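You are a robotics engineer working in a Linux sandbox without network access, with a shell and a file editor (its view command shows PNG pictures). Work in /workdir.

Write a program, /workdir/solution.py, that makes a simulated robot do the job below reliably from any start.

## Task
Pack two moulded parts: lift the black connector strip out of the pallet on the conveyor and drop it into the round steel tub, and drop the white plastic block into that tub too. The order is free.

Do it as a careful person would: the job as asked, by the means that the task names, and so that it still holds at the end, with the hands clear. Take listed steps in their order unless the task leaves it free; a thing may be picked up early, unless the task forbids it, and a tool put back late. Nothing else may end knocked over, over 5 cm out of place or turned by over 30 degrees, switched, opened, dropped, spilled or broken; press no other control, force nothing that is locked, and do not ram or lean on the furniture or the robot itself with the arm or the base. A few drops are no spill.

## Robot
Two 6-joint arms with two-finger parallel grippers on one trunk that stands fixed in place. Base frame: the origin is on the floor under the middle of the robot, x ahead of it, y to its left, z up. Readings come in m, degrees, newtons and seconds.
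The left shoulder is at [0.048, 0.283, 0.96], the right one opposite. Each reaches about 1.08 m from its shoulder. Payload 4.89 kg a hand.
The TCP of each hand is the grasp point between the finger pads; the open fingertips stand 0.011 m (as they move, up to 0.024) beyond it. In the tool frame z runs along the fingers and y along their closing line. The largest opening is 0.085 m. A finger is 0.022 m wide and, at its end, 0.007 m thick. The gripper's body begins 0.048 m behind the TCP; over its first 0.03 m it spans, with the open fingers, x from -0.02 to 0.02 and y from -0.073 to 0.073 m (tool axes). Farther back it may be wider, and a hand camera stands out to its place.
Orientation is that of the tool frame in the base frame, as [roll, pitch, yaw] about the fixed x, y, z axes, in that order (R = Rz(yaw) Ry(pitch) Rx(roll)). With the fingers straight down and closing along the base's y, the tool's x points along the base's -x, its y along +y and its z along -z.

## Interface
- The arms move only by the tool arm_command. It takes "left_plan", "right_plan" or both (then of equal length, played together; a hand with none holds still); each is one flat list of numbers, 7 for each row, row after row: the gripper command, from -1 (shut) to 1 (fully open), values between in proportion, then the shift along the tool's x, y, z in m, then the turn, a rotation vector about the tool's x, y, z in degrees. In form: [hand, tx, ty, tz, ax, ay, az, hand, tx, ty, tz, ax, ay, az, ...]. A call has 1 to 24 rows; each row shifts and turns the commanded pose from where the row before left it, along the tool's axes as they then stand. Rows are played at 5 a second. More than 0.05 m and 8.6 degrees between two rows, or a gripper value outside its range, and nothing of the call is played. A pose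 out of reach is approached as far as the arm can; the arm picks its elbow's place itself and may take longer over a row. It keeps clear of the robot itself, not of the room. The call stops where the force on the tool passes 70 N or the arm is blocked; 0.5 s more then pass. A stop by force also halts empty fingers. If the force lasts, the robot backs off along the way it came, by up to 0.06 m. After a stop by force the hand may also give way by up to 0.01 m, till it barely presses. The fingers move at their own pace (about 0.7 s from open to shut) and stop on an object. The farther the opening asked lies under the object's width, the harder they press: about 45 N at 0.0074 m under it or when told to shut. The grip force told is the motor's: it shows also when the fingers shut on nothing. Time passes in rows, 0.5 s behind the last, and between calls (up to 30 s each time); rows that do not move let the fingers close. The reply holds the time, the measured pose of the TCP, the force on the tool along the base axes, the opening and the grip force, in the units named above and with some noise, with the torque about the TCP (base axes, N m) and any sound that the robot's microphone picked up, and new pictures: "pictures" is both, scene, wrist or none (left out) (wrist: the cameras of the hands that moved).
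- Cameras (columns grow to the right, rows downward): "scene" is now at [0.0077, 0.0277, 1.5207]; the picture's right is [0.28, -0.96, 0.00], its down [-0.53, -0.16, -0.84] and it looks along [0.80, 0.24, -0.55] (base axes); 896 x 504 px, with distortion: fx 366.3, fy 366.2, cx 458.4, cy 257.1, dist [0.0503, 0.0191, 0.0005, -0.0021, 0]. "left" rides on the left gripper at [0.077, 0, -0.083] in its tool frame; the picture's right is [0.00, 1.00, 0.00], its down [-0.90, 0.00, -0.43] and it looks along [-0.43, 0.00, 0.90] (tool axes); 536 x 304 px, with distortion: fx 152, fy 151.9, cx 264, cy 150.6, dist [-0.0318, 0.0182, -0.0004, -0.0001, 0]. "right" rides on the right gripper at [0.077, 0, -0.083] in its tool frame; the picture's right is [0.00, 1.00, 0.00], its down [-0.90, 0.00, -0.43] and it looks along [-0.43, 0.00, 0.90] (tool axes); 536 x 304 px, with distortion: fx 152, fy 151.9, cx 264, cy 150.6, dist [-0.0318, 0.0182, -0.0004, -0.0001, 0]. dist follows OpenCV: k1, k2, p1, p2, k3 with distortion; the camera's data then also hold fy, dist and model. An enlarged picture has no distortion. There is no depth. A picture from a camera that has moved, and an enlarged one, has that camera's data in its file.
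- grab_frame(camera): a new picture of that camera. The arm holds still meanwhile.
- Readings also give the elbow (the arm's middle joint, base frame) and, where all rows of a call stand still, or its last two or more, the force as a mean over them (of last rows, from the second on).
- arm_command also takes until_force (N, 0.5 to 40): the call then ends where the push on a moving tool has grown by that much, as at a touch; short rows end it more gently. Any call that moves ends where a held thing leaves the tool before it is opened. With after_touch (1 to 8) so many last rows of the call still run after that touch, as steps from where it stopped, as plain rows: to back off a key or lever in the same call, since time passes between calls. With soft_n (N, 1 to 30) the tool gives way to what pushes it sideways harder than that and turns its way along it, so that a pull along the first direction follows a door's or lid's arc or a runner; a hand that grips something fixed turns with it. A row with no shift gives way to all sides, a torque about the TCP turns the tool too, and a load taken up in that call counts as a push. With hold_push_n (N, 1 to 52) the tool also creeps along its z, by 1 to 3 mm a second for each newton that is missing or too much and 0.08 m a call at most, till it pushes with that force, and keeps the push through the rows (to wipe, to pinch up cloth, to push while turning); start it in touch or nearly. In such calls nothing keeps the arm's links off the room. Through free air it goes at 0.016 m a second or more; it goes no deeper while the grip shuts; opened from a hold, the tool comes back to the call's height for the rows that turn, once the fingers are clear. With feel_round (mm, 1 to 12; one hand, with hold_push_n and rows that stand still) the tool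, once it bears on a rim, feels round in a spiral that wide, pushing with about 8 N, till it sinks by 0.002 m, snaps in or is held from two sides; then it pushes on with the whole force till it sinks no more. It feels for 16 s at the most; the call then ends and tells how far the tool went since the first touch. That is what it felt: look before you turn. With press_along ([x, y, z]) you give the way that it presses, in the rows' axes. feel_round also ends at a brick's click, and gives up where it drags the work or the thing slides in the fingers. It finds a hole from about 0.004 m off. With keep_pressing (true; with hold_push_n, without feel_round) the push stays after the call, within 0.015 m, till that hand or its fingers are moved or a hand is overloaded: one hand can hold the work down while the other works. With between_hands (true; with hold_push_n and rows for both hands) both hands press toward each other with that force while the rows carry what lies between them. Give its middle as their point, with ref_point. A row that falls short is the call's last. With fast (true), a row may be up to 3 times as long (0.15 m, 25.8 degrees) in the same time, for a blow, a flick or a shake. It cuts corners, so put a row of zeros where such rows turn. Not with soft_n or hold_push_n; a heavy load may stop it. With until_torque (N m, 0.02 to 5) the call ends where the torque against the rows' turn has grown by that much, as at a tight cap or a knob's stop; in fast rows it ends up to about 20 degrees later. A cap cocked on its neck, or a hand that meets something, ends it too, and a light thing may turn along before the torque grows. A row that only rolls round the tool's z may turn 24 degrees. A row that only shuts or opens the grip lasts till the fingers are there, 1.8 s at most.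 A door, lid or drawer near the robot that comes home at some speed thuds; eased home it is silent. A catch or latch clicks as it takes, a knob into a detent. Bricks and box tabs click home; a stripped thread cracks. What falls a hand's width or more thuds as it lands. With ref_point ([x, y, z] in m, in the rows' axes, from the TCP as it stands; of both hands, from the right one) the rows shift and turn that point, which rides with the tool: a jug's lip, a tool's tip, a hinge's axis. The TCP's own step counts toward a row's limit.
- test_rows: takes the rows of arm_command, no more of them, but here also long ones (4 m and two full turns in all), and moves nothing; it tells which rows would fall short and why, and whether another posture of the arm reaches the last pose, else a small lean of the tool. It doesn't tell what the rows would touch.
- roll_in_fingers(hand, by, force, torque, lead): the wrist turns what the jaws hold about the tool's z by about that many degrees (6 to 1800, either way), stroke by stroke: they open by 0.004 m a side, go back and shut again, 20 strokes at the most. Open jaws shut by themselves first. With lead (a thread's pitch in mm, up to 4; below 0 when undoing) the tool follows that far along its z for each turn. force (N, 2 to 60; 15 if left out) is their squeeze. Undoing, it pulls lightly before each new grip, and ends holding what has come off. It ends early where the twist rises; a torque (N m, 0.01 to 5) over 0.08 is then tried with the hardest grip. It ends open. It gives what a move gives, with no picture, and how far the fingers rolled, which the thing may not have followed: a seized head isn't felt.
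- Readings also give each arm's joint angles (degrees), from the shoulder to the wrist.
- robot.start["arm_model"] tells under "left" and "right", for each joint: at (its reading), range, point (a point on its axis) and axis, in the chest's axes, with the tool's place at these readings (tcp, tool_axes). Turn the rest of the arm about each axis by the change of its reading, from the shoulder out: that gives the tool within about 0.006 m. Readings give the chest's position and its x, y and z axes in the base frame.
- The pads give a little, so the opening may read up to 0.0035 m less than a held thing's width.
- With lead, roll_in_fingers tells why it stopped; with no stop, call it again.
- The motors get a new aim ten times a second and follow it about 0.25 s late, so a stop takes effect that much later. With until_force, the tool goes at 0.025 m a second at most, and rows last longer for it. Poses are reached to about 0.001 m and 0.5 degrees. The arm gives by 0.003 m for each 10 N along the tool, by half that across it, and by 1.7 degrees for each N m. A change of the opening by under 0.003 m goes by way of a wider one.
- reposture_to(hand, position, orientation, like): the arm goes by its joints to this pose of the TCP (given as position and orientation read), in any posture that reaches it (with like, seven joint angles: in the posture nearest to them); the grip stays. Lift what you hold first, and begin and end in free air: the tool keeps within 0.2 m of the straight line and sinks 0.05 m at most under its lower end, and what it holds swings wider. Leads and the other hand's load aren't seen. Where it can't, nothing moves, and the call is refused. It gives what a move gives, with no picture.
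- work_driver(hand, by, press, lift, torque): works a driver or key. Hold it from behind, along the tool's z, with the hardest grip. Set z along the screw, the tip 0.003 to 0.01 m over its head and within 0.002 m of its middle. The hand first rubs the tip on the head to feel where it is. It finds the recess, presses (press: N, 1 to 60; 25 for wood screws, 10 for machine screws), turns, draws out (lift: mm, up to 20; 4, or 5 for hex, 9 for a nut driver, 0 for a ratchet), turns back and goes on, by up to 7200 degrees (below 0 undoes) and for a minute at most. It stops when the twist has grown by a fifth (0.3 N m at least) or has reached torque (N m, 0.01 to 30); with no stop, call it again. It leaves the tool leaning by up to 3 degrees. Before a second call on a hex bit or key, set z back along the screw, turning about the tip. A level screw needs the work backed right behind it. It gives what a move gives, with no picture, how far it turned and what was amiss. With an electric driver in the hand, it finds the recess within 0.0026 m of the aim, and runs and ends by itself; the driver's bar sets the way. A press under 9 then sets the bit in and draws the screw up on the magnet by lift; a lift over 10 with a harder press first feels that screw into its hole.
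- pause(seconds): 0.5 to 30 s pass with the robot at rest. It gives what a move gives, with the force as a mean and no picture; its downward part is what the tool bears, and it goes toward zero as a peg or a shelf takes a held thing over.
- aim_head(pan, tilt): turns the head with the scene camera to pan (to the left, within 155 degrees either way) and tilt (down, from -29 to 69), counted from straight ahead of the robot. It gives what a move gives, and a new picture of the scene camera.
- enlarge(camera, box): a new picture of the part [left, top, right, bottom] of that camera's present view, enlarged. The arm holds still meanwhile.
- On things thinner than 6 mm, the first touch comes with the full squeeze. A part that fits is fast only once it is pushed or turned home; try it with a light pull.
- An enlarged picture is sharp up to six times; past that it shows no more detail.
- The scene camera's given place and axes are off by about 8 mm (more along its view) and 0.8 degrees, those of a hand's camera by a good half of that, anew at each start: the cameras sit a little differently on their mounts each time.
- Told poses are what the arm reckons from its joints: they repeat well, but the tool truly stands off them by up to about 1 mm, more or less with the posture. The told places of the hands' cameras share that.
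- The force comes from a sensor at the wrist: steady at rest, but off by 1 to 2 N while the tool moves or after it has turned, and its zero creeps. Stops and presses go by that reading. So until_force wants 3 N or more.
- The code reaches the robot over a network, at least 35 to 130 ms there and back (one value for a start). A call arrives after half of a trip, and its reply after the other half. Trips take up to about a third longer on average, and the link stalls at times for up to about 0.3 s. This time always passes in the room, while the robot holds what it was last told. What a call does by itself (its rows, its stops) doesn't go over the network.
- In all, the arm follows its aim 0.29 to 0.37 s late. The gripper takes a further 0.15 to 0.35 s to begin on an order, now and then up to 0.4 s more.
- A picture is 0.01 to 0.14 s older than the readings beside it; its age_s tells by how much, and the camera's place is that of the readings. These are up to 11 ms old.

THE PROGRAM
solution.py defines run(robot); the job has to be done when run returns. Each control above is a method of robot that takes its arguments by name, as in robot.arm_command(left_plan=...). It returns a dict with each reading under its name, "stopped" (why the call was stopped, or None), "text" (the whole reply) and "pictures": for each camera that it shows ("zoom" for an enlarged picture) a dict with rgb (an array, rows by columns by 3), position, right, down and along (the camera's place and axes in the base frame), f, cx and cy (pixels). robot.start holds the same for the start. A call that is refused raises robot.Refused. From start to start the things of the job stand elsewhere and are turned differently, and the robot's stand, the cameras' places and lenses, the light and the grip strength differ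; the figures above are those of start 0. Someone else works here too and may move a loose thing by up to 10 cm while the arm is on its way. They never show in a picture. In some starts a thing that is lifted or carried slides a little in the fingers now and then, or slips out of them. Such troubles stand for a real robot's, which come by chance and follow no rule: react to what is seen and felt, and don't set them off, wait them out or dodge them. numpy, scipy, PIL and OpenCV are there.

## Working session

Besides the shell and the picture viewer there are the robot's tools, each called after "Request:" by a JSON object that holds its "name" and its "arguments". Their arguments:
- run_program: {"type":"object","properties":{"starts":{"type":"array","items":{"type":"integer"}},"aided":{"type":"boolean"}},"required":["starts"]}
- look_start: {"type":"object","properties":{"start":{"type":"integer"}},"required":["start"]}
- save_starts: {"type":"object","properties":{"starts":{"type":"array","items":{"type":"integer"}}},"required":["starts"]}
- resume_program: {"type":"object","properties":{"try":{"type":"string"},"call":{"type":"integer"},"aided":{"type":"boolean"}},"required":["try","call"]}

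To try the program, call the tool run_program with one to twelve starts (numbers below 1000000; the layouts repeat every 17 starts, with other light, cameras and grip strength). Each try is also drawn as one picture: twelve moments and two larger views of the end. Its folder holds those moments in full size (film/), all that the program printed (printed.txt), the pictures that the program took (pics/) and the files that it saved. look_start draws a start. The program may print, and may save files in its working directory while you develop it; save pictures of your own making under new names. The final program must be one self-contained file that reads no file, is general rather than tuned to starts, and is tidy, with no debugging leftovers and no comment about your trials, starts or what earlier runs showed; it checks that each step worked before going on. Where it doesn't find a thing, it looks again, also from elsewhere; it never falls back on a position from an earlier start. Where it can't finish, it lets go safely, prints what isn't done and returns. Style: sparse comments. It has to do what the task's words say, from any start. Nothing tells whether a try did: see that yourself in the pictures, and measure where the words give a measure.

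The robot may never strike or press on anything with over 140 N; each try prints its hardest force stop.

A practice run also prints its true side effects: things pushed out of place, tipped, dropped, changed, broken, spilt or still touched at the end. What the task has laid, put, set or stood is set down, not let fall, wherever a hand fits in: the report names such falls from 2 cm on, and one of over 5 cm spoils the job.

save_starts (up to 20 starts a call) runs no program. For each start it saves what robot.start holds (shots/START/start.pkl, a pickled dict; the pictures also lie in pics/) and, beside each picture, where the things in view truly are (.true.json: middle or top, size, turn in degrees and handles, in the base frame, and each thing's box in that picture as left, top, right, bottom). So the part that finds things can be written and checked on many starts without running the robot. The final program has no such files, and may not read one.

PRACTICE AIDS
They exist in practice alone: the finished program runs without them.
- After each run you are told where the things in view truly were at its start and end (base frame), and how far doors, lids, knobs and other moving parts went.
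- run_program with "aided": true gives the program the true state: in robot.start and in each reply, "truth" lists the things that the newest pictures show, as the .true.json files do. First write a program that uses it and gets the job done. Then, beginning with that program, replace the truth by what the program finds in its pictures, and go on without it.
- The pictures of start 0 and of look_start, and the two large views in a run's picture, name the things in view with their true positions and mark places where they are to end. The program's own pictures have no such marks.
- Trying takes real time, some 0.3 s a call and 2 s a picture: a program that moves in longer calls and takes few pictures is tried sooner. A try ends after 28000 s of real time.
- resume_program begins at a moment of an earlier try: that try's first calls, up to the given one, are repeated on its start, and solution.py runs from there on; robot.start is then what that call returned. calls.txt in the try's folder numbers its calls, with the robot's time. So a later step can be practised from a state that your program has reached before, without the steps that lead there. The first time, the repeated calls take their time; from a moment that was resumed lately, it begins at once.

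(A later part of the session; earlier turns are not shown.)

Request:
{"name": "run_program", "arguments": {"starts": [68,69,74,75,77,78,79,81,82,83], "aided": true}}

```text
start 68: the program ran to its end; ended at 207 s after 90 calls; force stops 0; side effects: none; picture: runs/010_start68/film.png
truly, at the start (base frame, m): connector strip middle [0.892, 0.391, 0.987], turned -180.0 degrees; steel rinse tub middle [0.84, 0.108, 0.838], turned 173.0 degrees; white nylon block middle [0.914, -0.08, 0.811], turned 164.0 degrees
truly, at the end (base frame, m): connector strip middle [0.84, 0.1, 0.833], turned 69.0 degrees; steel rinse tub middle [0.84, 0.108, 0.838], turned 173.0 degrees; white nylon block middle [0.836, 0.098, 0.815], turned -87.0 degrees; pressure knob middle [0.725, 0.686, 0.878], turned to 120.0 degrees (shut 0.0, open 240.0)
truly, parts that move: pressure knob turns from 0 (shut) to 240 (open) degrees: 120 at the start, 120 to 120 on the way, 120 at the end; emergency stop slides from 0 (shut) to 8 (open) mm: 0 at the start, 0 to 0 on the way, 0 at the end; speed dial turns from 0 (shut) to 180 (open) degrees: 90 at the start, 90 to 90 on the way, 90 at the end; right end switch plunger slides from 0 (shut) to 4 (open) mm: -0 at the start, -0 to -0 on the way, -0 at the end; index pin switch turns from 0 (shut) to 90 (open) degrees: 0 at the start, 0 to 0 on the way, 0 at the end; air valve turns from 0 (shut) to 90 (open) degrees: 90 at the start, 90 to 90 on the way, 90 at the end; gauge needle turns from 0 (shut) to 270 (open) degrees: 135 at the start, 135 to 135 on the way, 135 at the end; belt direction switch turns from 0 (shut) to 90 (open) degrees: 90 at the start, 90 to 90 on the way, 90 at the end
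block: the fingers missed the block; block: the block slipped out of the fingers; strip: the strip slipped out of the fingers; block: in the tub; strip: in the tub

start 69: the program ran to its end; ended at 208 s after 84 calls; force stops 0; side effects: none; picture: runs/010_start69/film.png
truly, at the start (base frame, m): connector strip middle [0.893, 0.391, 0.987], turned -180.0 degrees; steel rinse tub middle [0.862, 0.157, 0.838], turned -19.0 degrees; white nylon block middle [0.871, -0.117, 0.811], turned 140.0 degrees
truly, at the end (base frame, m): connector strip middle [1.012, 0.13, 0.815], turned -58.0 degrees; steel rinse tub middle [0.862, 0.157, 0.838], turned -19.0 degrees; white nylon block middle [0.863, 0.157, 0.815], turned 121.0 degrees; pressure knob middle [0.725, 0.685, 0.878], turned to 120.0 degrees (shut 0.0, open 240.0)
truly, parts that move: pressure knob turns from 0 (shut) to 240 (open) degrees: 120 at the start, 120 to 120 on the way, 120 at the end; emergency stop slides from 0 (shut) to 8 (open) mm: 0 at the start, 0 to 0 on the way, 0 at the end; speed dial turns from 0 (shut) to 180 (open) degrees: 90 at the start, 90 to 90 on the way, 90 at the end; index pin switch turns from 0 (shut) to 90 (open) degrees: 0 at the start, 0 to 0 on the way, 0 at the end; air valve turns from 0 (shut) to 90 (open) degrees: 90 at the start, 90 to 90 on the way, 90 at the end; belt direction switch turns from 0 (shut) to 90 (open) degrees: 90 at the start, 90 to 90 on the way, 90 at the end; gauge needle turns from 0 (shut) to 270 (open) degrees: 135 at the start, 135 to 135 on the way, 135 at the end
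block: the block slipped out of the fingers; strip: the strip slipped out of the fingers; block: in the tub; strip: NOT found

start 74: the program ran to its end; ended at 208 s after 83 calls; force stops 0; side effects: none; picture: runs/010_start74/film.png
truly, at the start (base frame, m): connector strip middle [0.893, 0.391, 0.987], turned -180.0 degrees; steel rinse tub middle [0.945, 0.194, 0.838], turned -25.0 degrees; white nylon block middle [0.962, -0.145, 0.811], turned -143.0 degrees
truly, at the end (base frame, m): steel rinse tub middle [0.945, 0.193, 0.838], turned -25.0 degrees; white nylon block middle [0.947, 0.19, 0.815], turned -136.0 degrees; pressure knob middle [0.725, 0.685, 0.878], turned to 120.0 degrees (shut 0.0, open 240.0)
truly, parts that move: pressure knob turns from 0 (shut) to 240 (open) degrees: 120 at the start, 120 to 120 on the way, 120 at the end; emergency stop slides from 0 (shut) to 8 (open) mm: 0 at the start, 0 to 0 on the way, 0 at the end; speed dial turns from 0 (shut) to 180 (open) degrees: 90 at the start, 90 to 90 on the way, 90 at the end; index pin switch turns from 0 (shut) to 90 (open) degrees: 0 at the start, 0 to 0 on the way, 0 at the end; air valve turns from 0 (shut) to 90 (open) degrees: 90 at the start, 90 to 90 on the way, 90 at the end; belt direction switch turns from 0 (shut) to 90 (open) degrees: 90 at the start, 90 to 90 on the way, 90 at the end; gauge needle turns from 0 (shut) to 270 (open) degrees: 135 at the start, 135 to 135 on the way, 135 at the end
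block: the fingers missed the block; strip: the strip slipped out of the fingers; block: in the tub; strip: NOT found

start 75: the program ran to its end; ended at 228 s after 94 calls; force stops 0; side effects: none; picture: runs/010_start75/film.png
truly, at the start (base frame, m): connector strip middle [0.893, 0.341, 0.987], turned -180.0 degrees; steel rinse tub middle [0.912, 0.173, 0.838], turned -104.0 degrees; white nylon block middle [0.845, -0.239, 0.811], turned -129.0 degrees
truly, at the end (base frame, m): connector strip middle [0.897, 0.164, 0.833], turned 24.0 degrees; steel rinse tub middle [0.913, 0.173, 0.838], turned -104.0 degrees; white nylon block middle [0.911, 0.173, 0.815], turned 58.0 degrees; pressure knob middle [0.725, 0.635, 0.878], turned to 120.0 degrees (shut 0.0, open 240.0); air valve middle [0.725, 0.735, 0.874], turned to 90.0 degrees (shut 0.0, open 90.0)
truly, parts that move: pressure knob turns from 0 (shut) to 240 (open) degrees: 120 at the start, 120 to 120 on the way, 120 at the end; air valve turns from 0 (shut) to 90 (open) degrees: 90 at the start, 90 to 90 on the way, 90 at the end; emergency stop slides from 0 (shut) to 8 (open) mm: 0 at the start, 0 to 0 on the way, 0 at the end; speed dial turns from 0 (shut) to 180 (open) degrees: 90 at the start, 90 to 90 on the way, 90 at the end; index pin switch turns from 0 (shut) to 90 (open) degrees: 0 at the start, 0 to 0 on the way, 0 at the end; belt direction switch turns from 0 (shut) to 90 (open) degrees: 90 at the start, 90 to 90 on the way, 90 at the end; gauge needle turns from 0 (shut) to 270 (open) degrees: 135 at the start, 135 to 135 on the way, 135 at the end; right end switch plunger slides from 0 (shut) to 4 (open) mm: -0 at the start, -0 to -0 on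 the way, -0 at the end
strip: the strip slipped out of the fingers; block: in the tub; strip: in the tub

start 77: the program ran to its end; ended at 298 s after 127 calls; force stops 0; side effects: none; picture: runs/010_start77/film.png
truly, at the start (base frame, m): connector strip middle [0.892, 0.391, 0.987], turned -180.0 degrees; steel rinse tub middle [0.855, 0.161, 0.838], turned 133.0 degrees; white nylon block middle [0.968, -0.211, 0.811], turned -79.0 degrees
truly, at the end (base frame, m): connector strip middle [0.846, 0.12, 0.833], turned -152.0 degrees; steel rinse tub middle [0.844, 0.123, 0.838], turned 136.0 degrees; white nylon block middle [0.85, 0.123, 0.815], turned 25.0 degrees; pressure knob middle [0.725, 0.686, 0.878], turned to 120.0 degrees (shut 0.0, open 240.0)
truly, parts that move: pressure knob turns from 0 (shut) to 240 (open) degrees: 120 at the start, 120 to 120 on the way, 120 at the end; emergency stop slides from 0 (shut) to 8 (open) mm: 0 at the start, 0 to 0 on the way, 0 at the end; speed dial turns from 0 (shut) to 180 (open) degrees: 90 at the start, 90 to 90 on the way, 90 at the end; right end switch plunger slides from 0 (shut) to 4 (open) mm: -0 at the start, -0 to -0 on the way, -0 at the end; index pin switch turns from 0 (shut) to 90 (open) degrees: 0 at the start, 0 to 0 on the way, 0 at the end; air valve turns from 0 (shut) to 90 (open) degrees: 90 at the start, 90 to 90 on the way, 90 at the end; belt direction switch turns from 0 (shut) to 90 (open) degrees: 90 at the start, 90 to 90 on the way, 90 at the end; gauge needle turns from 0 (shut) to 270 (open) degrees: 135 at the start, 135 to 135 on the way, 135 at the end
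strip: the strip slipped out of the fingers; draw_tub left [-0.007 -0.037  0.   ]; draw_out left [ 0.052 -0.019  0.   ]; strip: the strip slipped out of the fingers; draw_out left [ 0.023 -0.019  0.   ]; strip: the strip slipped out of the fingers; block: in the tub; strip: in the tub

start 78: the program ran to its end; ended at 142 s after 66 calls; force stops 0; side effects: none; picture: runs/010_start78/film.png
truly, at the start (base frame, m): connector strip middle [0.842, 0.391, 0.987], turned -180.0 degrees; steel rinse tub middle [0.878, 0.177, 0.838], turned 12.0 degrees; white nylon block middle [0.621, -0.104, 0.811], turned -110.0 degrees
truly, at the end (base frame, m): connector strip middle [0.88, 0.175, 0.833], turned -177.0 degrees; steel rinse tub middle [0.878, 0.177, 0.838], turned 12.0 degrees; white nylon block middle [0.881, 0.174, 0.815], turned -111.0 degrees; pressure knob middle [0.675, 0.686, 0.878], turned to 120.0 degrees (shut 0.0, open 240.0); air valve middle [0.675, 0.785, 0.874], turned to 90.0 degrees (shut 0.0, open 90.0)
truly, parts that move: pressure knob turns from 0 (shut) to 240 (open) degrees: 120 at the start, 120 to 120 on the way, 120 at the end; air valve turns from 0 (shut) to 90 (open) degrees: 90 at the start, 90 to 90 on the way, 90 at the end; emergency stop slides from 0 (shut) to 8 (open) mm: 0 at the start, 0 to 0 on the way, 0 at the end; speed dial turns from 0 (shut) to 180 (open) degrees: 90 at the start, 90 to 90 on the way, 90 at the end; gauge needle turns from 0 (shut) to 270 (open) degrees: 135 at the start, 135 to 135 on the way, 135 at the end; index pin switch turns from 0 (shut) to 90 (open) degrees: 0 at the start, 0 to 0 on the way, 0 at the end; belt direction switch turns from 0 (shut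) to 90 (open) degrees: 90 at the start, 90 to 90 on the way, 90 at the end
strip: the strip slipped out of the fingers; block: in the tub; strip: in the tub

start 79: the program ran to its end; ended at 194 s after 74 calls; force stops 0; side effects: none; picture: runs/010_start79/film.png
truly, at the start (base frame, m): connector strip middle [0.893, 0.291, 0.987], turned -180.0 degrees; steel rinse tub middle [0.783, 0.069, 0.838], turned 47.0 degrees; white nylon block middle [0.924, -0.273, 0.811], turned -119.0 degrees
truly, at the end (base frame, m): connector strip middle [0.874, 0.242, 0.815], turned 13.0 degrees; steel rinse tub middle [0.783, 0.069, 0.838], turned 47.0 degrees; white nylon block middle [0.782, 0.07, 0.815], turned -45.0 degrees; pressure knob middle [0.725, 0.585, 0.878], turned to 120.0 degrees (shut 0.0, open 240.0); air valve middle [0.725, 0.685, 0.874], turned to 90.0 degrees (shut 0.0, open 90.0)
truly, parts that move: pressure knob turns from 0 (shut) to 240 (open) degrees: 120 at the start, 120 to 120 on the way, 120 at the end; air valve turns from 0 (shut) to 90 (open) degrees: 90 at the start, 90 to 90 on the way, 90 at the end; emergency stop slides from 0 (shut) to 8 (open) mm: 0 at the start, 0 to 0 on the way, 0 at the end; right end switch plunger slides from 0 (shut) to 4 (open) mm: -0 at the start, -0 to -0 on the way, -0 at the end; speed dial turns from 0 (shut) to 180 (open) degrees: 90 at the start, 90 to 90 on the way, 90 at the end; index pin switch turns from 0 (shut) to 90 (open) degrees: 0 at the start, 0 to 0 on the way, 0 at the end; belt direction switch turns from 0 (shut) to 90 (open) degrees: 90 at the start, 90 to 90 on the way, 90 at the end; gauge needle turns from 0 (shut) to 270 (open) degrees: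 135 at the start, 135 to 135 on the way, 135 at the end
strip: the strip slipped out of the fingers; block: in the tub; strip: NOT found

start 81: the program ran to its end; ended at 156 s after 66 calls; force stops 0; side effects: none; picture: runs/010_start81/film.png
truly, at the start (base frame, m): connector strip middle [0.893, 0.391, 0.987], turned -180.0 degrees; steel rinse tub middle [0.95, 0.158, 0.838], turned -95.0 degrees; white nylon block middle [0.882, -0.07, 0.811], turned -22.0 degrees
truly, at the end (base frame, m): connector strip middle [0.947, 0.16, 0.833], turned 104.0 degrees; steel rinse tub middle [0.95, 0.158, 0.838], turned -95.0 degrees; white nylon block middle [0.949, 0.157, 0.815], turned -24.0 degrees; pressure knob middle [0.725, 0.685, 0.878], turned to 120.0 degrees (shut 0.0, open 240.0)
truly, parts that move: pressure knob turns from 0 (shut) to 240 (open) degrees: 120 at the start, 120 to 120 on the way, 120 at the end; emergency stop slides from 0 (shut) to 8 (open) mm: 0 at the start, 0 to 0 on the way, 0 at the end; speed dial turns from 0 (shut) to 180 (open) degrees: 90 at the start, 90 to 90 on the way, 90 at the end; gauge needle turns from 0 (shut) to 270 (open) degrees: 135 at the start, 135 to 135 on the way, 135 at the end; right end switch plunger slides from 0 (shut) to 4 (open) mm: -0 at the start, -0 to -0 on the way, -0 at the end; index pin switch turns from 0 (shut) to 90 (open) degrees: 0 at the start, 0 to 0 on the way, 0 at the end; air valve turns from 0 (shut) to 90 (open) degrees: 90 at the start, 90 to 90 on the way, 90 at the end; belt direction switch turns from 0 (shut) to 90 (open) degrees: 90 at the start, 90 to 90 on the way, 90 at the end
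strip: the strip slipped out of the fingers; block: in the tub; strip: in the tub

start 82: the program ran to its end; ended at 164 s after 70 calls; force stops 0; side effects: none; picture: runs/010_start82/film.png
truly, at the start (base frame, m): connector strip middle [0.893, 0.341, 0.987], turned -180.0 degrees; steel rinse tub middle [0.817, 0.108, 0.838], turned -166.0 degrees; white nylon block middle [0.828, -0.129, 0.811], turned 125.0 degrees
truly, at the end (base frame, m): connector strip middle [0.946, 0.242, 0.807], turned 2.0 degrees; steel rinse tub middle [0.817, 0.108, 0.838], turned -166.0 degrees; white nylon block middle [0.818, 0.108, 0.815], turned 124.0 degrees; pressure knob middle [0.725, 0.635, 0.878], turned to 120.0 degrees (shut 0.0, open 240.0); air valve middle [0.725, 0.735, 0.874], turned to 90.0 degrees (shut 0.0, open 90.0)
truly, parts that move: pressure knob turns from 0 (shut) to 240 (open) degrees: 120 at the start, 120 to 120 on the way, 120 at the end; air valve turns from 0 (shut) to 90 (open) degrees: 90 at the start, 90 to 90 on the way, 90 at the end; emergency stop slides from 0 (shut) to 8 (open) mm: 0 at the start, 0 to 0 on the way, 0 at the end; speed dial turns from 0 (shut) to 180 (open) degrees: 90 at the start, 90 to 90 on the way, 90 at the end; index pin switch turns from 0 (shut) to 90 (open) degrees: 0 at the start, 0 to 0 on the way, 0 at the end; belt direction switch turns from 0 (shut) to 90 (open) degrees: 90 at the start, 90 to 90 on the way, 90 at the end; gauge needle turns from 0 (shut) to 270 (open) degrees: 135 at the start, 135 to 135 on the way, 135 at the end
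strip: the strip slipped out of the fingers; strip: no hand gets at the strip x11; block: in the tub; strip: NOT in the tub

start 83: the program ran to its end; ended at 285 s after 130 calls; force stops 0; side effects: none; picture: runs/010_start83/film.png
truly, at the start (base frame, m): connector strip middle [0.843, 0.291, 0.987], turned -180.0 degrees; steel rinse tub middle [0.766, 0.01, 0.838], turned 70.0 degrees; white nylon block middle [0.831, -0.426, 0.811], turned -36.0 degrees
truly, at the end (base frame, m): connector strip middle [0.798, -0.036, 0.833], turned -4.0 degrees; steel rinse tub middle [0.778, -0.029, 0.838], turned 66.0 degrees; white nylon block middle [0.778, -0.033, 0.815], turned -38.0 degrees; pressure knob middle [0.675, 0.585, 0.878], turned to 120.0 degrees (shut 0.0, open 240.0); air valve middle [0.675, 0.685, 0.874], turned to 90.0 degrees (shut 0.0, open 90.0)
truly, parts that move: pressure knob turns from 0 (shut) to 240 (open) degrees: 120 at the start, 120 to 120 on the way, 120 at the end; air valve turns from 0 (shut) to 90 (open) degrees: 90 at the start, 90 to 90 on the way, 90 at the end; emergency stop slides from 0 (shut) to 8 (open) mm: 0 at the start, 0 to 0 on the way, 0 at the end; speed dial turns from 0 (shut) to 180 (open) degrees: 90 at the start, 90 to 90 on the way, 90 at the end; right end switch plunger slides from 0 (shut) to 4 (open) mm: -0 at the start, -0 to -0 on the way, -0 at the end; index pin switch turns from 0 (shut) to 90 (open) degrees: 0 at the start, 0 to 0 on the way, 0 at the end; gauge needle turns from 0 (shut) to 270 (open) degrees: 135 at the start, 135 to 135 on the way, 135 at the end; belt direction switch turns from 0 (shut) to 90 (open) degrees: 90 at the start, 90 to 90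 on the way, 90 at the end
block: the fingers missed the block; block: the block slipped out of the fingers x2; strip: the strip slipped out of the fingers; draw_tub right [ 0.007 -0.037  0.   ]; block: in the tub; strip: in the tub
```

```bash
cd /workdir/dev; wc -l p*.py; cat p0_head.py p1_vision.py
```

```text
  117 p0_head.py
  149 p1_vision.py
  332 p2_plan.py
  420 p3_job.py
 1018 total
"""Packs the white block and the black connector strip into the steel tub.

The head camera finds things roughly and the hand cameras exactly. Hand poses are chosen with a model of the arms'
reach and of the room around the bench. A part that no single arm can bring to the tub is passed on over the bench.
"""
from dataclasses import dataclass, replace
from functools import lru_cache
from itertools import product

import cv2
import numpy as np
from scipy.spatial.transform import Rotation

UP = np.array([0.0, 0.0, 1.0])
FINGERS_DOWN = np.diag([-1.0, 1.0, -1.0])
SIDES = {"left": 1, "right": -1}

ARM_BASE = np.array([0.06, 0.42, 0.96])
UPPER_ARM, FOREARM, WRIST_ASIDE, WRIST_LINK, TOOL_LENGTH = 0.425, 0.392, 0.134, 0.1, 0.242
MAX_STRETCH = 0.81
MAX_TWIST = np.radians(168)
MAX_OPENING, PRESS_OPENING, RIM_OPENING = 0.0853, 0.012, 0.035
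CAMERA_PLACE = np.array([0.077, 0.0, -0.083])
PARK = np.array([0.45, 0.6, 1.2])

BENCH_Z, PALLET_Z, NEST_Z = 0.8, 0.98, 0.984
TUB_FLOOR_Z, TUB_RIM_Z, TUB_FLOOR_RADIUS, TUB_RIM_RADIUS = 0.803, 0.875, 0.073, 0.085
CARRY_Z = TUB_RIM_Z + 0.015
RIM_GAP = 0.03
TUB_SHIFT = 0.038

# Boxes (low corner, high corner); x and y count from the pallet's nest.
FIXTURES = np.array([
    [[0.150, -0.95, 0.8], [1.000, -0.105, 2.0]],   # enclosure
    [[-0.27, -0.085, 0.8], [1.000, 0.900, 0.94]],  # conveyor and the controls beyond it
    [[-0.27, -0.300, 0.8], [-0.185, 0.00, 0.945]],  # drive
    [[-0.225, -0.06, 0.8], [-0.178, 0.04, 0.972]],  # end stop
    [[-0.075, -0.075, 0.8], [0.090, 0.06, PALLET_Z]],
])
FREE_BENCH = np.array([[-0.255, -0.91], [0.15, -0.085]])
PALLET_TOP = FIXTURES[-1, :, :2]


@dataclass(frozen=True)
class Face:
    """One way for a part to lie: its size then, what its top shows and how well a picture has to match that."""
    size: tuple
    tone: float
    marks: str
    least_score: float
    margins: tuple = (0.005, 0.005)


@dataclass(frozen=True)
class Part:
    """Its faces are known at once; the vague ones, met after a fall, are only believed from straight above."""
    name: str
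    faces: tuple
    vague_faces: tuple


BLOCK_SIZE, STRIP_SIZE = (0.103, 0.05, 0.022), (0.088, 0.03, 0.015)
BLOCK = Part("white block",
             (Face(BLOCK_SIZE, 0.5, "holes", 0.53), Face(BLOCK_SIZE, 0, "holes", 0.42, (-0.01, -0.004)),
              Face(BLOCK_SIZE, 0.5, "", 0.63)),
             (Face((0.103, 0.022, 0.05), 0.5, "", 0.62),))
STRIP = Part("connector strip",
             (Face(STRIP_SIZE, 0, "tabs", 0.45, (0.004, -0.005)),),
             (Face((0.088, 0.015, 0.03), -1, "", 0.55), Face(STRIP_SIZE, -1, "", 0.53)))


class Trouble(Exception):
    """A step did not work out."""


@dataclass
class Sighting:
    """A part as it lies, and the lowest z that the fingertips may go to beside it."""
    face: Face
    centre: np.ndarray
    yaw: float
    floor: float
    score: float = 1.0

    @property
    def size(self):
        return np.array(self.face.size)

    def corners(self):
        return self.centre + (np.array(list(product((-0.5, 0.5), repeat=3))) * self.size) @ turn(self.yaw).T

    def agrees(self, other, tolerance):
        """Whether both are the same pose; along the part's length an error matters less."""
        offset = np.abs((other.centre - self.centre) @ turn(self.yaw))
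        return (offset < tolerance * np.array([3, 1, 1])).all() and abs(wrap(other.yaw - self.yaw, np.pi)) < 15 * tolerance

    def sideways_to(self, other):
        across = turn(self.yaw)[:, 1]
        return across * ((other.centre - self.centre) @ across)


def turn(yaw):
    return Rotation.from_rotvec(np.multiply.outer(yaw, UP)).as_matrix()


def unit(v):
    return v / np.linalg.norm(v, axis=-1, keepdims=True)


def dot(a, b):
    return np.sum(a * b, axis=-1)


def wrap(angle, period=2 * np.pi):
    return (angle + period / 2) % period - period / 2


# ---------------------------------------------------------------- vision

def project(camera, points):
    rays = points - np.asarray(camera["position"])
    depth = np.maximum(rays @ camera["along"], 1e-3)
    x, y = np.clip(rays @ camera["right"] / depth, -3, 3), np.clip(rays @ camera["down"] / depth, -3, 3)
    k1, k2, p1, p2, k3 = camera.get("dist", np.zeros(5))
    r2 = x * x + y * y
    scale = 1 + r2 * (k1 + r2 * (k2 + r2 * k3))
    x, y = x * scale + 2 * p1 * x * y + p2 * (r2 + 2 * x * x), y * scale + p1 * (r2 + 2 * y * y) + 2 * p2 * x * y
    u, v = camera["cx"] + camera["f"] * x, camera["cy"] + camera.get("fy", camera["f"]) * y
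    return u.astype(np.float32), v.astype(np.float32)


def log_grey(camera):
    return np.log(np.asarray(camera["rgb"], np.float32).mean(axis=2) + 15)


def soft_gradient(image, sigma, knee):
    """The gradient along rows and columns, levelled off above knee so that faint and strong edges count alike."""
    gradient = np.stack(np.gradient(cv2.GaussianBlur(image, (0, 0), sigma)), -1)
    return gradient / (np.linalg.norm(gradient, axis=-1, keepdims=True) + knee)


class Mount:
    """Learns where a hand's camera truly sits from where the fingertips show in its pictures."""
    OFFSETS = 0.001 * np.array(list(product(range(-11, 12), range(-11, 12), range(-18, 15))))

    def __init__(self):
        self.fit = -0.02 * np.sum((self.OFFSETS / [0.005, 0.005, 0.009]) ** 2, axis=1)

    def offset(self):
        weights = np.exp((self.fit - self.fit.max()) / 0.02)
        return weights @ self.OFFSETS / weights.sum()

    def learn(self, camera, place, axes, opening):
        gradient = soft_gradient(log_grey(camera), 0.8, 0.05)
        half, tip = opening / 2, fingertip(opening) - 0.004
        edges = [((0.011, half + 0.006, tip), (0.011, half + 0.002, tip), 3),
                 ((0.008, half, tip), (-0.007, half, tip), 5),
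                 ((-0.011, half, tip - 0.006), (-0.011, half, tip - 0.03), 5)]
        for sign, (start, end, count) in product((-1, 1), edges):
            points = np.linspace(start, end, count) * [1, sign, 1]
            u, v = project(camera, place + (points - self.OFFSETS[:, None]) @ axes.T)
            du, dv = u[:, -1] - u[:, 0], v[:, -1] - v[:, 0]
            outward = sign * unit(np.c_[du, -dv])
            contrast = dot(cv2.remap(gradient, u, v, cv2.INTER_LINEAR), outward[:, None])
            self.fit += np.maximum(contrast, -0.5 * contrast).sum(axis=1) / 26


def edges_from_above(view, middle, radius, step):
    """Edges on the level plane through middle, on a grid with rows along x, and where that plane is in sight."""
    ticks = np.arange(-round(radius / step), round(radius / step) + 1) * step
    points = middle + np.stack(np.meshgrid(ticks, ticks, [0], indexing="ij"), -1)[:, :, 0]
    u, v = project(view, points)
    rows, columns = view["rgb"].shape[:2]
    visible = (u > 1) & (u < columns - 2) & (v > 1) & (v < rows - 2)
    rays = unit(points - view["position"]).astype(np.float32)
    for *ball, size in view.get("hand", ()):
        to_ball = (ball - view["position"]).astype(np.float32)
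        visible &= rays @ to_ball < np.sqrt(max(to_ball @ to_ball - size ** 2, 0))
    image = cv2.remap(log_grey(view), u, v, cv2.INTER_CUBIC, borderMode=cv2.BORDER_REPLICATE)
    return soft_gradient(image, 0.7, 0.02 + 10 * step) * visible[..., None], visible, points


def find_tub(view, near, radius, least_score=0.18):
    """The rim's circle: edges that point to one middle, whether they are lighter or darker than what is around."""
    step = 0.002
    edges, visible, points = edges_from_above(view, np.array([*near[:2], TUB_RIM_Z]), radius + 0.1, step)
    ticks = np.arange(-46, 47) * step
    spokes = ticks[:, None] + 1j * ticks[None]
    ring = np.exp(-0.5 * ((np.abs(spokes) - TUB_RIM_RADIUS) / 0.003) ** 2)
    wanted = ring * np.exp(2j * np.angle(spokes))
    found = (edges[..., 0] + 1j * edges[..., 1]) ** 2
    score = cv2.filter2D(found.real, -1, wanted.real) + cv2.filter2D(found.imag, -1, wanted.imag)
    score /= np.maximum(cv2.filter2D(visible.astype(float), -1, ring), 0.7 * ring.sum())
    score[np.linalg.norm(points[..., :2] - near[:2], axis=-1) > radius] = 0
    best = np.unravel_index(np.argmax(score), score.shape)
    peak = (score > 0.9 * score[best]) & (np.linalg.norm(points - points[best], axis=-1) < 0.008)
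    return points[peak].mean(axis=0)[:2] if score[best] > least_score else None


@lru_cache
def face_edges(face, step):
    """The edges that a face shows from above, on a grid with rows along its length."""
    fine = step / 4
    x, y = (np.arange(4 * n) * fine - (4 * n - 1) * fine / 2 for n in
            (2 * round((extent / 2 + margin) / step) + 1 for extent, margin in zip(face.size, face.margins)))
    x, y = np.abs(x[:, None]), np.abs(y[None])
    drawing = face.tone * ((x < face.size[0] / 2) & (y < face.size[1] / 2))
    if face.marks == "tabs":
        drawing = 0.7 * ((x < 0.044) & (y < 0.0035) & (np.abs(x % 0.00733 - 0.00367) < 0.0025))
    if face.marks == "holes":
        holes = (np.hypot(x, y) < 0.0025) | (np.hypot(x - 0.03, y) < 0.0025)
        lines = ((np.abs(y - 0.0085) < 0.0008) & (x < 0.033)) | ((np.abs(y - 0.0143) < 0.0008) & (x < 0.032))
        drawing = drawing - 0.7 * holes - 0.35 * lines
    drawing = cv2.resize(drawing.astype(np.float32), None, fx=0.25, fy=0.25, interpolation=cv2.INTER_AREA)
    return soft_gradient(drawing, 0.9, 0.02 + 10 * step)


def match_face(view, face, middle, radius, yaws, step, allowed=None):
    """Where a face fits best on the level plane through middle. Lengthwise and crosswise edges must both agree."""
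    wanted = face_edges(face, step)
    edges, _, points = edges_from_above(view, middle, radius + 0.7 * face.size[0], step)
    admitted = np.linalg.norm(points - middle, axis=-1) <= radius
    if allowed:
        admitted &= allowed(points[..., :2])
    layers = np.dstack([edges, admitted]).astype(np.float32)
    half = len(layers) // 2
    best = (0.0, middle, 0.0)
    for yaw in yaws if admitted.any() else ():
        axes = turn(yaw)[:2, :2]
        warp = cv2.getRotationMatrix2D((half, half), -np.degrees(yaw), 1)
        turned = cv2.warpAffine(layers, warp, layers.shape[:2])
        score = (turned[..., 2] > 0.5).astype(np.float32)
        for k in range(2):
            found = (turned[..., :2] @ axes[:, k]).astype(np.float32)
            template = np.ascontiguousarray(wanted[..., k])
            energy = cv2.boxFilter(found ** 2, -1, template.shape[::-1], normalize=False) + 0.01 * template.size
            score *= np.maximum(cv2.filter2D(found, -1, template), 0) / np.sqrt(energy) / np.linalg.norm(template)
        at = np.unravel_index(np.argmax(score), score.shape)
        if score[at] > best[0] ** 2:
            best = (np.sqrt(score[at]), middle + [*axes @ (np.array(at) - half) * step, 0], yaw)
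    return best


def find_face(view, face, support, near, radius, allowed=None, yaws=np.radians(range(0, 180, 5))):
    """The best fit of a face on a support of the given height, however poor."""
    top = np.array([*near[:2], support + face.size[2]])
    score, top, yaw = match_face(view, face, top, radius, yaws, 0.002, allowed)
    if score > 0:
        score, top, yaw = match_face(view, face, top, 0.008, yaw + np.radians(range(-4, 5)), 0.001)
    return Sighting(face, top - face.size[2] / 2 * UP, yaw, NEST_Z if support == PALLET_Z else support, score)


def find_part(view, faces, near, radius, supports, leniency=0.0):
    for face in faces:
        fits = [find_face(view, face, height, near, radius, allowed) for height, allowed in supports]
        best = max(fits, key=lambda fit: fit.score)
        if best.score > face.least_score - leniency:
            return best
    return None


def find_strip_on_pallet(view, near, radius, least_score):
    seen = find_face(view, STRIP.faces[0], PALLET_Z, near, radius, yaws=np.radians(range(-15, 16, 3)))
    return seen if seen.score > least_score else None
```

```bash
cd /workdir/dev; cat p2_plan.py
```

```text
# ---------------------------------------------------------------- planning

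LEANS = [np.zeros(3)] + [np.radians(by) * turn(np.radians(to))[:, 0]
                         for by in (6, 12, 18, 24, 30) for to in range(0, 360, 30)]


def attitude(yaw, lean):
    """Tool axes for a yaw about the vertical followed by a lean (a level rotation vector)."""
    return Rotation.from_rotvec(lean).as_matrix() @ turn(yaw) @ FINGERS_DOWN


def yaw_and_lean(axes):
    normal = np.cross(-UP, axes[:, 2])
    lean = normal / np.sinc(np.arccos(np.clip(-axes[2, 2], -1, 1)) / np.pi)
    upright = Rotation.from_rotvec(-lean).as_matrix() @ axes @ FINGERS_DOWN
    return np.arctan2(upright[1, 0], upright[0, 0]), lean


def fingertip(opening):
    """How far the fingertips stand beyond the TCP."""
    return np.interp(opening, [0.02, 0.0385, 0.059, 0.0725, MAX_OPENING], [0.024, 0.0225, 0.019, 0.0155, 0.011])


def tip_corners(opening):
    half = opening / 2
    return np.array(list(product((-0.011, 0.011), (-half - 0.007, half + 0.007), (fingertip(opening),))))


def hand_balls(opening):
    """The gripper and its camera as balls (x, y, z, radius) in the tool frame."""
    half, tip = opening / 2, fingertip(opening)
    balls = [(0.085, 0, -0.098, 0.025), (0.055, 0, -0.115, 0.014), (0, 0, -0.1, 0.042), (0, 0, -0.13, 0.05)]
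    for s in (-1, 1):
        balls.append((0, s * 0.018, -0.068, 0.022))
        for x in (-0.007, 0.007):
            pad, joint = (x, s * (half + 0.004), tip - 0.004, 0.0045), (x, s * (half + 0.021), tip - 0.046, 0.01)
            balls += [*np.linspace(pad, joint, 5), *np.linspace(joint, (x, s * 0.061, -0.092, 0.012), 5)[1:]]
    return np.array(balls)


def outline(corners):
    """A box's corners and the points halfway between them."""
    shares = np.array(list(product((0, 0.5, 1), repeat=3)))
    return corners[0] + shares @ (corners[[4, 2, 1]] - corners[0])


def other(side):
    return "left" if side == "right" else "right"


def shoulder(side):
    return ARM_BASE * [1, SIDES[side], 1]


def posture(side, places, axes):
    """Elbow-up inverse kinematics for many poses: stretch, last joint's angle and points along the links."""
    sign, base, z = SIDES[side], shoulder(side), axes[:, :, 2]
    wrist = places - TOOL_LENGTH * z
    offset = wrist - base
    radius = np.maximum(np.hypot(offset[:, 0], offset[:, 1]), 2 * WRIST_ASIDE)
    heading = np.arctan2(offset[:, 1], offset[:, 0]) + sign * np.arcsin(WRIST_ASIDE / radius)
    across = np.stack([-np.sin(heading), np.cos(heading), 0 * heading], -1)
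    link = unit(np.cross(z, across))
    knee = wrist - WRIST_LINK * link
    forearm_end = knee + sign * WRIST_ASIDE * across
    stretch = np.linalg.norm(forearm_end - base, axis=-1)
    along = unit(forearm_end - base)
    ahead = np.minimum((stretch ** 2 + UPPER_ARM ** 2 - FOREARM ** 2) / (2 * stretch), UPPER_ARM)[:, None]
    elbow = base + ahead * along + np.sqrt(UPPER_ARM ** 2 - ahead ** 2) * np.cross(along, across)
    twist = np.arctan2(dot(link, axes[:, :, 1]), -dot(link, axes[:, :, 0]))
    links = np.concatenate([np.linspace(elbow, forearm_end, 10, axis=1),
                            np.linspace(forearm_end + sign * 0.03 * across, knee, 5, axis=1),
                            np.linspace(knee - 0.03 * link, wrist, 4, axis=1),
                            np.linspace(wrist - 0.03 * z, wrist + 0.08 * z, 4, axis=1)], axis=1)
    return stretch, twist, links


@dataclass
class Move:
    """A hand pose at a part or at its destination, reached straight down from hover metres above."""
    side: str
    place: np.ndarray
    axes: np.ndarray
    opening: float
    hover: float
    cost: float

    def above(self):
        return self.place + self.hover * UP

    def load(self, part):
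        return (part.corners() - self.place) @ self.axes


def best_of(moves):
    return min(filter(None, moves), key=lambda move: move.cost, default=None)


@dataclass
class Cell:
    """What is known of the room, and the poses and paths that fit into it."""
    nest: np.ndarray = None
    tub: np.ndarray = None
    LINK_RADIUS, HAND_MARGIN = 0.062, 0.003

    def in_tub(self, xy):
        return np.linalg.norm(xy - self.tub, axis=-1) < TUB_FLOOR_RADIUS

    def within(self, box, xy, margin=0.0):
        return ((xy - self.nest > box[0] - margin) & (xy - self.nest < box[1] + margin)).all(axis=-1)

    def supports(self, margin=0.04):
        """The heights at which a part may lie, each with a test for where."""
        return [(BENCH_Z, lambda xy: self.within(FREE_BENCH, xy, margin)),
                (PALLET_Z, lambda xy: self.within(PALLET_TOP, xy)),
                (TUB_FLOOR_Z + BLOCK_SIZE[2], self.in_tub)]

    def distance(self, points):
        """From points to the nearest fixture or to the tub's wall."""
        nearest = np.full(points.shape[:-1], np.inf)
        if self.nest is not None:
            for low, high in FIXTURES + [*self.nest, 0]:
                out = np.maximum(low - points, points - high)
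                gap = np.linalg.norm(np.maximum(out, 0), axis=-1) + np.minimum(out.max(axis=-1), 0)
                nearest = np.minimum(nearest, gap)
        if self.tub is not None:
            radial = np.linalg.norm(points[..., :2] - self.tub, axis=-1) - TUB_FLOOR_RADIUS
            section = np.stack([radial, points[..., 2] - BENCH_Z], -1)
            wall = np.array([TUB_RIM_RADIUS - TUB_FLOOR_RADIUS, TUB_RIM_Z - 0.002 - BENCH_Z])
            foot = np.clip(section @ wall / (wall @ wall), 0, 1)[..., None] * wall
            nearest = np.minimum(nearest, np.linalg.norm(section - foot, axis=-1) - 0.005)
        return nearest

    def clearance(self, side, places, axes, opening, load=None):
        """Room to spare at each pose; -1 where the arm does not get there."""
        stretch, twist, links = posture(side, places, axes)
        balls = hand_balls(opening)
        if load is not None:
            balls = np.vstack([balls, np.c_[outline(load), np.full(27, 0.002)]])
        points = places[:, None] + np.einsum("nij,kj->nki", axes, balls[:, :3])
        room = np.minimum((self.distance(points) - balls[:, 3] - self.HAND_MARGIN).min(axis=1),
                          self.distance(links).min(axis=1) - self.LINK_RADIUS)
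        return np.where((stretch < MAX_STRETCH) & (np.abs(twist) < MAX_TWIST), room, -1.0)

    def cheapest(self, side, places, axes, costs, opening, hovers, load=None, comfort=0.012):
        """The best of the given poses that is free all the way down from its hover; tight ones count as dearer."""
        hovers = np.broadcast_to(hovers, costs.shape)
        stretch, twist, _ = posture(side, places + hovers[:, None] * UP, axes)
        usable = np.flatnonzero((stretch < MAX_STRETCH) & (np.abs(twist) < MAX_TWIST))
        order = usable[np.argsort(costs[usable])]
        best = None
        for first in range(0, len(order), 100):
            batch = order[first:first + 100]
            if best is not None and costs[batch[0]] > best.cost:
                break
            room = np.full(len(batch), np.inf)
            for share in np.linspace(0, 1, 7):
                free = room >= 0
                if free.any():
                    i = batch[free]
                    raised = places[i] + share * hovers[i, None] * UP
                    room[free] = np.minimum(room[free], self.clearance(side, raised, axes[i], opening, load))
            total = np.where(room >= 0, costs[batch] + 1.5 * np.maximum(comfort - room, 0), np.inf)
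            k = np.argmin(total)
            if total[k] < (np.inf if best is None else best.cost):
                best = Move(side, places[batch[k]], axes[batch[k]], opening, hovers[batch[k]], total[k])
        return best

    def viewpoint(self, side, target, load=None):
        """A pose from which the hand's camera looks down at the target, past the fingers."""
        outward = np.arctan2(*(target - shoulder(side))[1::-1])
        spin, lean, ahead, distance = np.array(list(product(
            np.radians([0, -30, 30]), np.radians([0, 8, 16, 24, 32, 40]), np.radians([5, 15, 25]),
            (0.2, 0.24, 0.28) if target[2] > 0.9 else (0.28, 0.32, 0.36)))).T
        axes = attitude(outward + spin, -lean[:, None] * turn(outward)[:, 1])
        seen_at = CAMERA_PLACE + distance[:, None] * np.c_[-np.sin(ahead), 0 * ahead, np.cos(ahead)]
        places = target - np.einsum("nij,nj->ni", axes, seen_at)
        costs = 0.03 * (lean + ahead) ** 2 + 0.01 * np.abs(spin) + 0.1 * distance + (places[:, 2] < 0.96)
        return self.cheapest(side, places, axes, costs, MAX_OPENING, 0.0, load, comfort=0.05)

    def grasp(self, side, part):
        """Across the part, as near its middle, as upright and as low as there is room for."""
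        flip, pitch, roll, along = np.array(list(product(
            (0, np.pi), np.radians(range(-35, 36, 5)), np.radians(range(-12, 13, 3)), (0, -0.14, 0.14, -0.28, 0.28)))).T
        axes = turn(part.yaw + flip) @ Rotation.from_euler("yx", np.c_[pitch, roll]).as_matrix() @ FINGERS_DOWN
        length, width = part.size[:2]
        middles = part.centre + np.outer(along * length, turn(part.yaw)[:, 0])
        costs = (0.02 * np.abs(pitch) + 0.05 * np.abs(roll) + 0.4 * roll ** 2 + 0.05 * np.abs(along)
                 + 0.001 * np.abs(wrap(part.yaw + flip)))
        hover = max(0.06, CARRY_Z - part.floor)
        options = []
        for spare, extra in ((0.026, 0), (0.014, 0.008)):
            tips = np.vstack([tip_corners(width), tip_corners(width + spare)])
            places = middles - axes[:, :, 2] * (fingertip(width) - 0.008)
            places[:, 2] = part.floor + 0.002 - (axes[:, 2] @ tips.T).min(axis=1)
            options.append(self.cheapest(side, places, axes, costs + extra, width + spare, hover))
        return best_of(options)

    def lifted(self, grasp, load):
        """Where to lift a part to: up, and away from the bench's front edge if there is room."""
        inward = max(0, self.nest[0] + FREE_BENCH[0, 0] + 0.12 - grasp.place[0])
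        way = np.linspace(grasp.place, grasp.above() + [inward, 0, 0], 8)
        room = self.clearance(grasp.side, way, np.tile(grasp.axes, (8, 1, 1)), grasp.opening, load)
        return way[-1] if (room[1:] > 0).all() else grasp.above()

    def room_on_bench(self, part):
        points = outline(part.corners())
        return min(self.distance(points).min(), (points[:, :2] - FREE_BENCH[0] - self.nest).min())

    def graspable(self, part):
        return any(self.grasp(side, part) for side in SIDES)

    def dragging(self, places, axes, costs, opening, hover, shift):
        """The best of the given poses, for either arm, from which the hand can also move level by shift."""
        options = []
        for side in SIDES:
            free = np.all([self.clearance(side, places + share * shift, axes, opening) >= 0
                           for share in (0.33, 0.67, 1)], axis=0)
            options.append(self.cheapest(side, places[free], axes[free], costs[free], opening, hover))
        return best_of(options)

    def slide(self, part):
        """A press on the part's top, and the shift that draws it out to where a hand gets around it."""
        def room(shift):
            return self.room_on_bench(replace(part, centre=part.centre + shift))

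        yaw, lean = (np.array(values) for values in zip(*product(np.radians(range(0, 360, 15)), LEANS)))
        axes = attitude(yaw, lean)
        tips = axes @ tip_corners(PRESS_OPENING).T
        lowest = np.exp((tips[:, 2].min(axis=1, keepdims=True) - tips[:, 2]) / 0.002)
        places = part.centre - dot(tips, lowest[:, None]) / lowest.sum(axis=1, keepdims=True)
        top = part.centre[2] + part.size[2] / 2
        places[:, 2] = top - tips[:, 2].min(axis=1)
        costs = 0.1 * np.linalg.norm(lean, axis=1) + 0.001 * np.abs(wrap(yaw))
        free = np.any([self.clearance(side, places, axes, PRESS_OPENING) >= 0 for side in SIDES], axis=0)

        least_room = min(room(0), 0.01) - 0.003
        shifts = [by * turn(np.radians(to))[:, 0] for by in (0.03, 0.055, 0.08, 0.11) for to in range(0, 360, 20)]
        shifts = [s for s in shifts if all(room(s * share) > least_room for share in np.linspace(0.2, 1, 5))]
        for shift in sorted(shifts, key=lambda s: 0.3 * np.linalg.norm(s) - min(room(s), 0.06)) if free.any() else ():
            if self.graspable(replace(part, centre=part.centre + shift)):
                press = self.dragging(places[free], axes[free], costs[free], PRESS_OPENING, CARRY_Z - top, shift)
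                if press:
                    return press, shift
        return None, None

    def shift_tub(self, part):
        """A hold on the tub's rim, and the small shift that frees a part caught beside the tub."""
        bare = replace(self, tub=None)
        around, flip, pitch = np.array(list(product(
            np.radians(range(0, 360, 15)), (-np.pi / 2, np.pi / 2), np.radians(range(-30, 31, 10))))).T
        axes = turn(around + flip) @ Rotation.from_rotvec(np.outer(pitch, [0, 1, 0])).as_matrix() @ FINGERS_DOWN
        places = [*self.tub, TUB_RIM_Z] + (TUB_RIM_RADIUS - 0.002) * turn(around)[:, :, 0]
        shifts = [TUB_SHIFT * turn(np.radians(to))[:, 0] for to in range(0, 360, 20)]
        for shift in sorted(shifts, key=lambda s: s[:2] @ (part.centre[:2] - self.tub)):
            after = replace(self, tub=self.tub + shift[:2])
            fits = bare.distance(np.array([*after.tub, TUB_RIM_Z])) > TUB_RIM_RADIUS
            if fits and self.within(FREE_BENCH, after.tub, -0.06) and (after.graspable(part) or after.slide(part)[0]):
                costs = 0.02 * np.abs(pitch) + 0.5 * np.abs(np.cross(turn(around)[:, :, 0], shift)[:, 2])
                hold = bare.dragging(places, axes, costs, RIM_OPENING, 0.05, shift)
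                if hold:
                    return hold, shift
        return None, None

    def release(self, side, axes_now, load, width, surface):
        """Over the tub's middle, with the part as level and as near the surface below it as the arm allows."""
        shifts = [np.zeros(3)] + [0.012 * turn(np.radians(to))[:, 0] for to in range(0, 360, 60)]
        spins, gaps = np.radians(np.arange(-180, 180, 15)), [0.004, 0.012, 0.02, 0.03]
        lean, spin, shift, gap = (np.array(values)[index.ravel()] for values, index in
                                  zip((LEANS, spins, shifts, gaps), np.indices((len(LEANS), len(spins), 7, 4))))
        axes = attitude(yaw_and_lean(axes_now)[0] + spin, lean)
        middle, lowest = axes @ load.mean(axis=0), (axes[:, 2] @ load.T).min(axis=1)
        places = [*self.tub, 0] + shift - middle
        places[:, 2] = surface + gap - lowest
        fall = gap + middle[:, 2] - lowest
        costs = fall + 0.5 * np.linalg.norm(shift, axis=1) + 0.002 * np.abs(spin) + 0.01 * dot(lean, lean)
        return self.cheapest(side, places, axes, costs, width + 0.012, TUB_RIM_Z + RIM_GAP - surface - gap, load)

    def direct(self, part, sides, surface):
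        """The best grasp from which the same arm also gets the part into the tub."""
        options = []
        for grasp in filter(None, (self.grasp(side, part) for side in sides)):
            release = self.release(grasp.side, grasp.axes, grasp.load(part), part.size[1], surface)
            if release:
                options.append((grasp.cost + release.cost, grasp))
        return min(options, key=lambda option: option[0], default=(None, None))[1]

    def pass_on(self, side, axes_now, load, part, surface):
        """Where to set the part down on the bench so that the other arm can finish."""
        low, high = FREE_BENCH + self.nest + [[0.08], [-0.08]]
        spots = [np.array([x, y, BENCH_Z + part.size[2] / 2])
                 for x in np.arange(low[0], high[0], 0.03) for y in np.arange(low[1], high[1], 0.03)
                 if np.linalg.norm([x, y] - self.tub) > 0.19]
        spots.sort(key=lambda spot: max(np.linalg.norm(spot - shoulder(s)) for s in SIDES))
        heading = axes_now @ (load[4] - load[0])
        for spot, yaw in product(spots[:40], (0, np.pi / 2)):
            axes = turn(yaw - np.arctan2(heading[1], heading[0]) + np.array([0, np.pi])) @ axes_now
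            costs = np.array([0.002 * abs(wrap(yaw_and_lean(a)[0] - yaw_and_lean(axes_now)[0])) for a in axes])
            places = spot - axes @ load.mean(axis=0)
            move = self.cheapest(side, places, axes, costs, part.size[1] + 0.016, CARRY_Z - BENCH_Z, load)
            laid = Sighting(part.face, spot, yaw, BENCH_Z)
            if move and self.direct(laid, [other(side)], surface):
                return move, laid
        return None, None

    def path(self, side, start, goal, opening, load=None):
        """Poses from start to goal: straight if that is free, else by way of points higher up and nearer the robot."""
        (yaw0, lean0), (yaw1, lean1) = yaw_and_lean(start[1]), yaw_and_lean(goal[1])
        ends = [self.clearance(side, place[None], axes[None], opening, load)[0] for place, axes in (start, goal)]
        spin = wrap(yaw1 - yaw0)
        detours = sorted(product((0, 0.04, 0.08, 0.14, 0.2), (0, 0.04, 0.1, 0.2)), key=sum)
        for comfort, (rise, back), by in product((0.02, 0), detours, (spin, spin - np.copysign(2 * np.pi, spin))):
            knots = np.array([[*start[0], yaw0, *lean0]] * 2 + [[*goal[0], yaw0 + by, *lean1]] * 2)
            for knot in knots[1:3]:
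                knot[:2] -= back * unit(knot[:2] - shoulder(side)[:2])
                knot[2] = max(knot[2], min(start[0][2], goal[0][2]) + rise)
            steps = [knots[:1]]
            for a, b in zip(knots, knots[1:]):
                angle = abs(b[3] - a[3]) + np.linalg.norm(b[4:] - a[4:])
                count = int(np.ceil(max(np.linalg.norm(b[:3] - a[:3]) / 0.015, angle / np.radians(3.5))))
                steps.append(np.linspace(a, b, count + 1)[1:])
            steps = np.vstack(steps)
            places, axes = steps[:, :3], attitude(steps[:, 3], steps[:, 4:])
            from_ends = [np.linalg.norm(places - end[0], axis=1) for end in (start, goal)]
            wanted = np.minimum(comfort, np.minimum(*(room - 0.003 + 0.1 * d for room, d in zip(ends, from_ends))))
            twist = posture(side, places, axes)[1]
            if (self.clearance(side, places, axes, opening, load) >= wanted).all() and \
                    np.abs(np.diff(twist)).max(initial=0) < 1:
                return list(zip(places, axes))[::-2][::-1]
        raise Trouble(f"no free way for the {side} arm")
```

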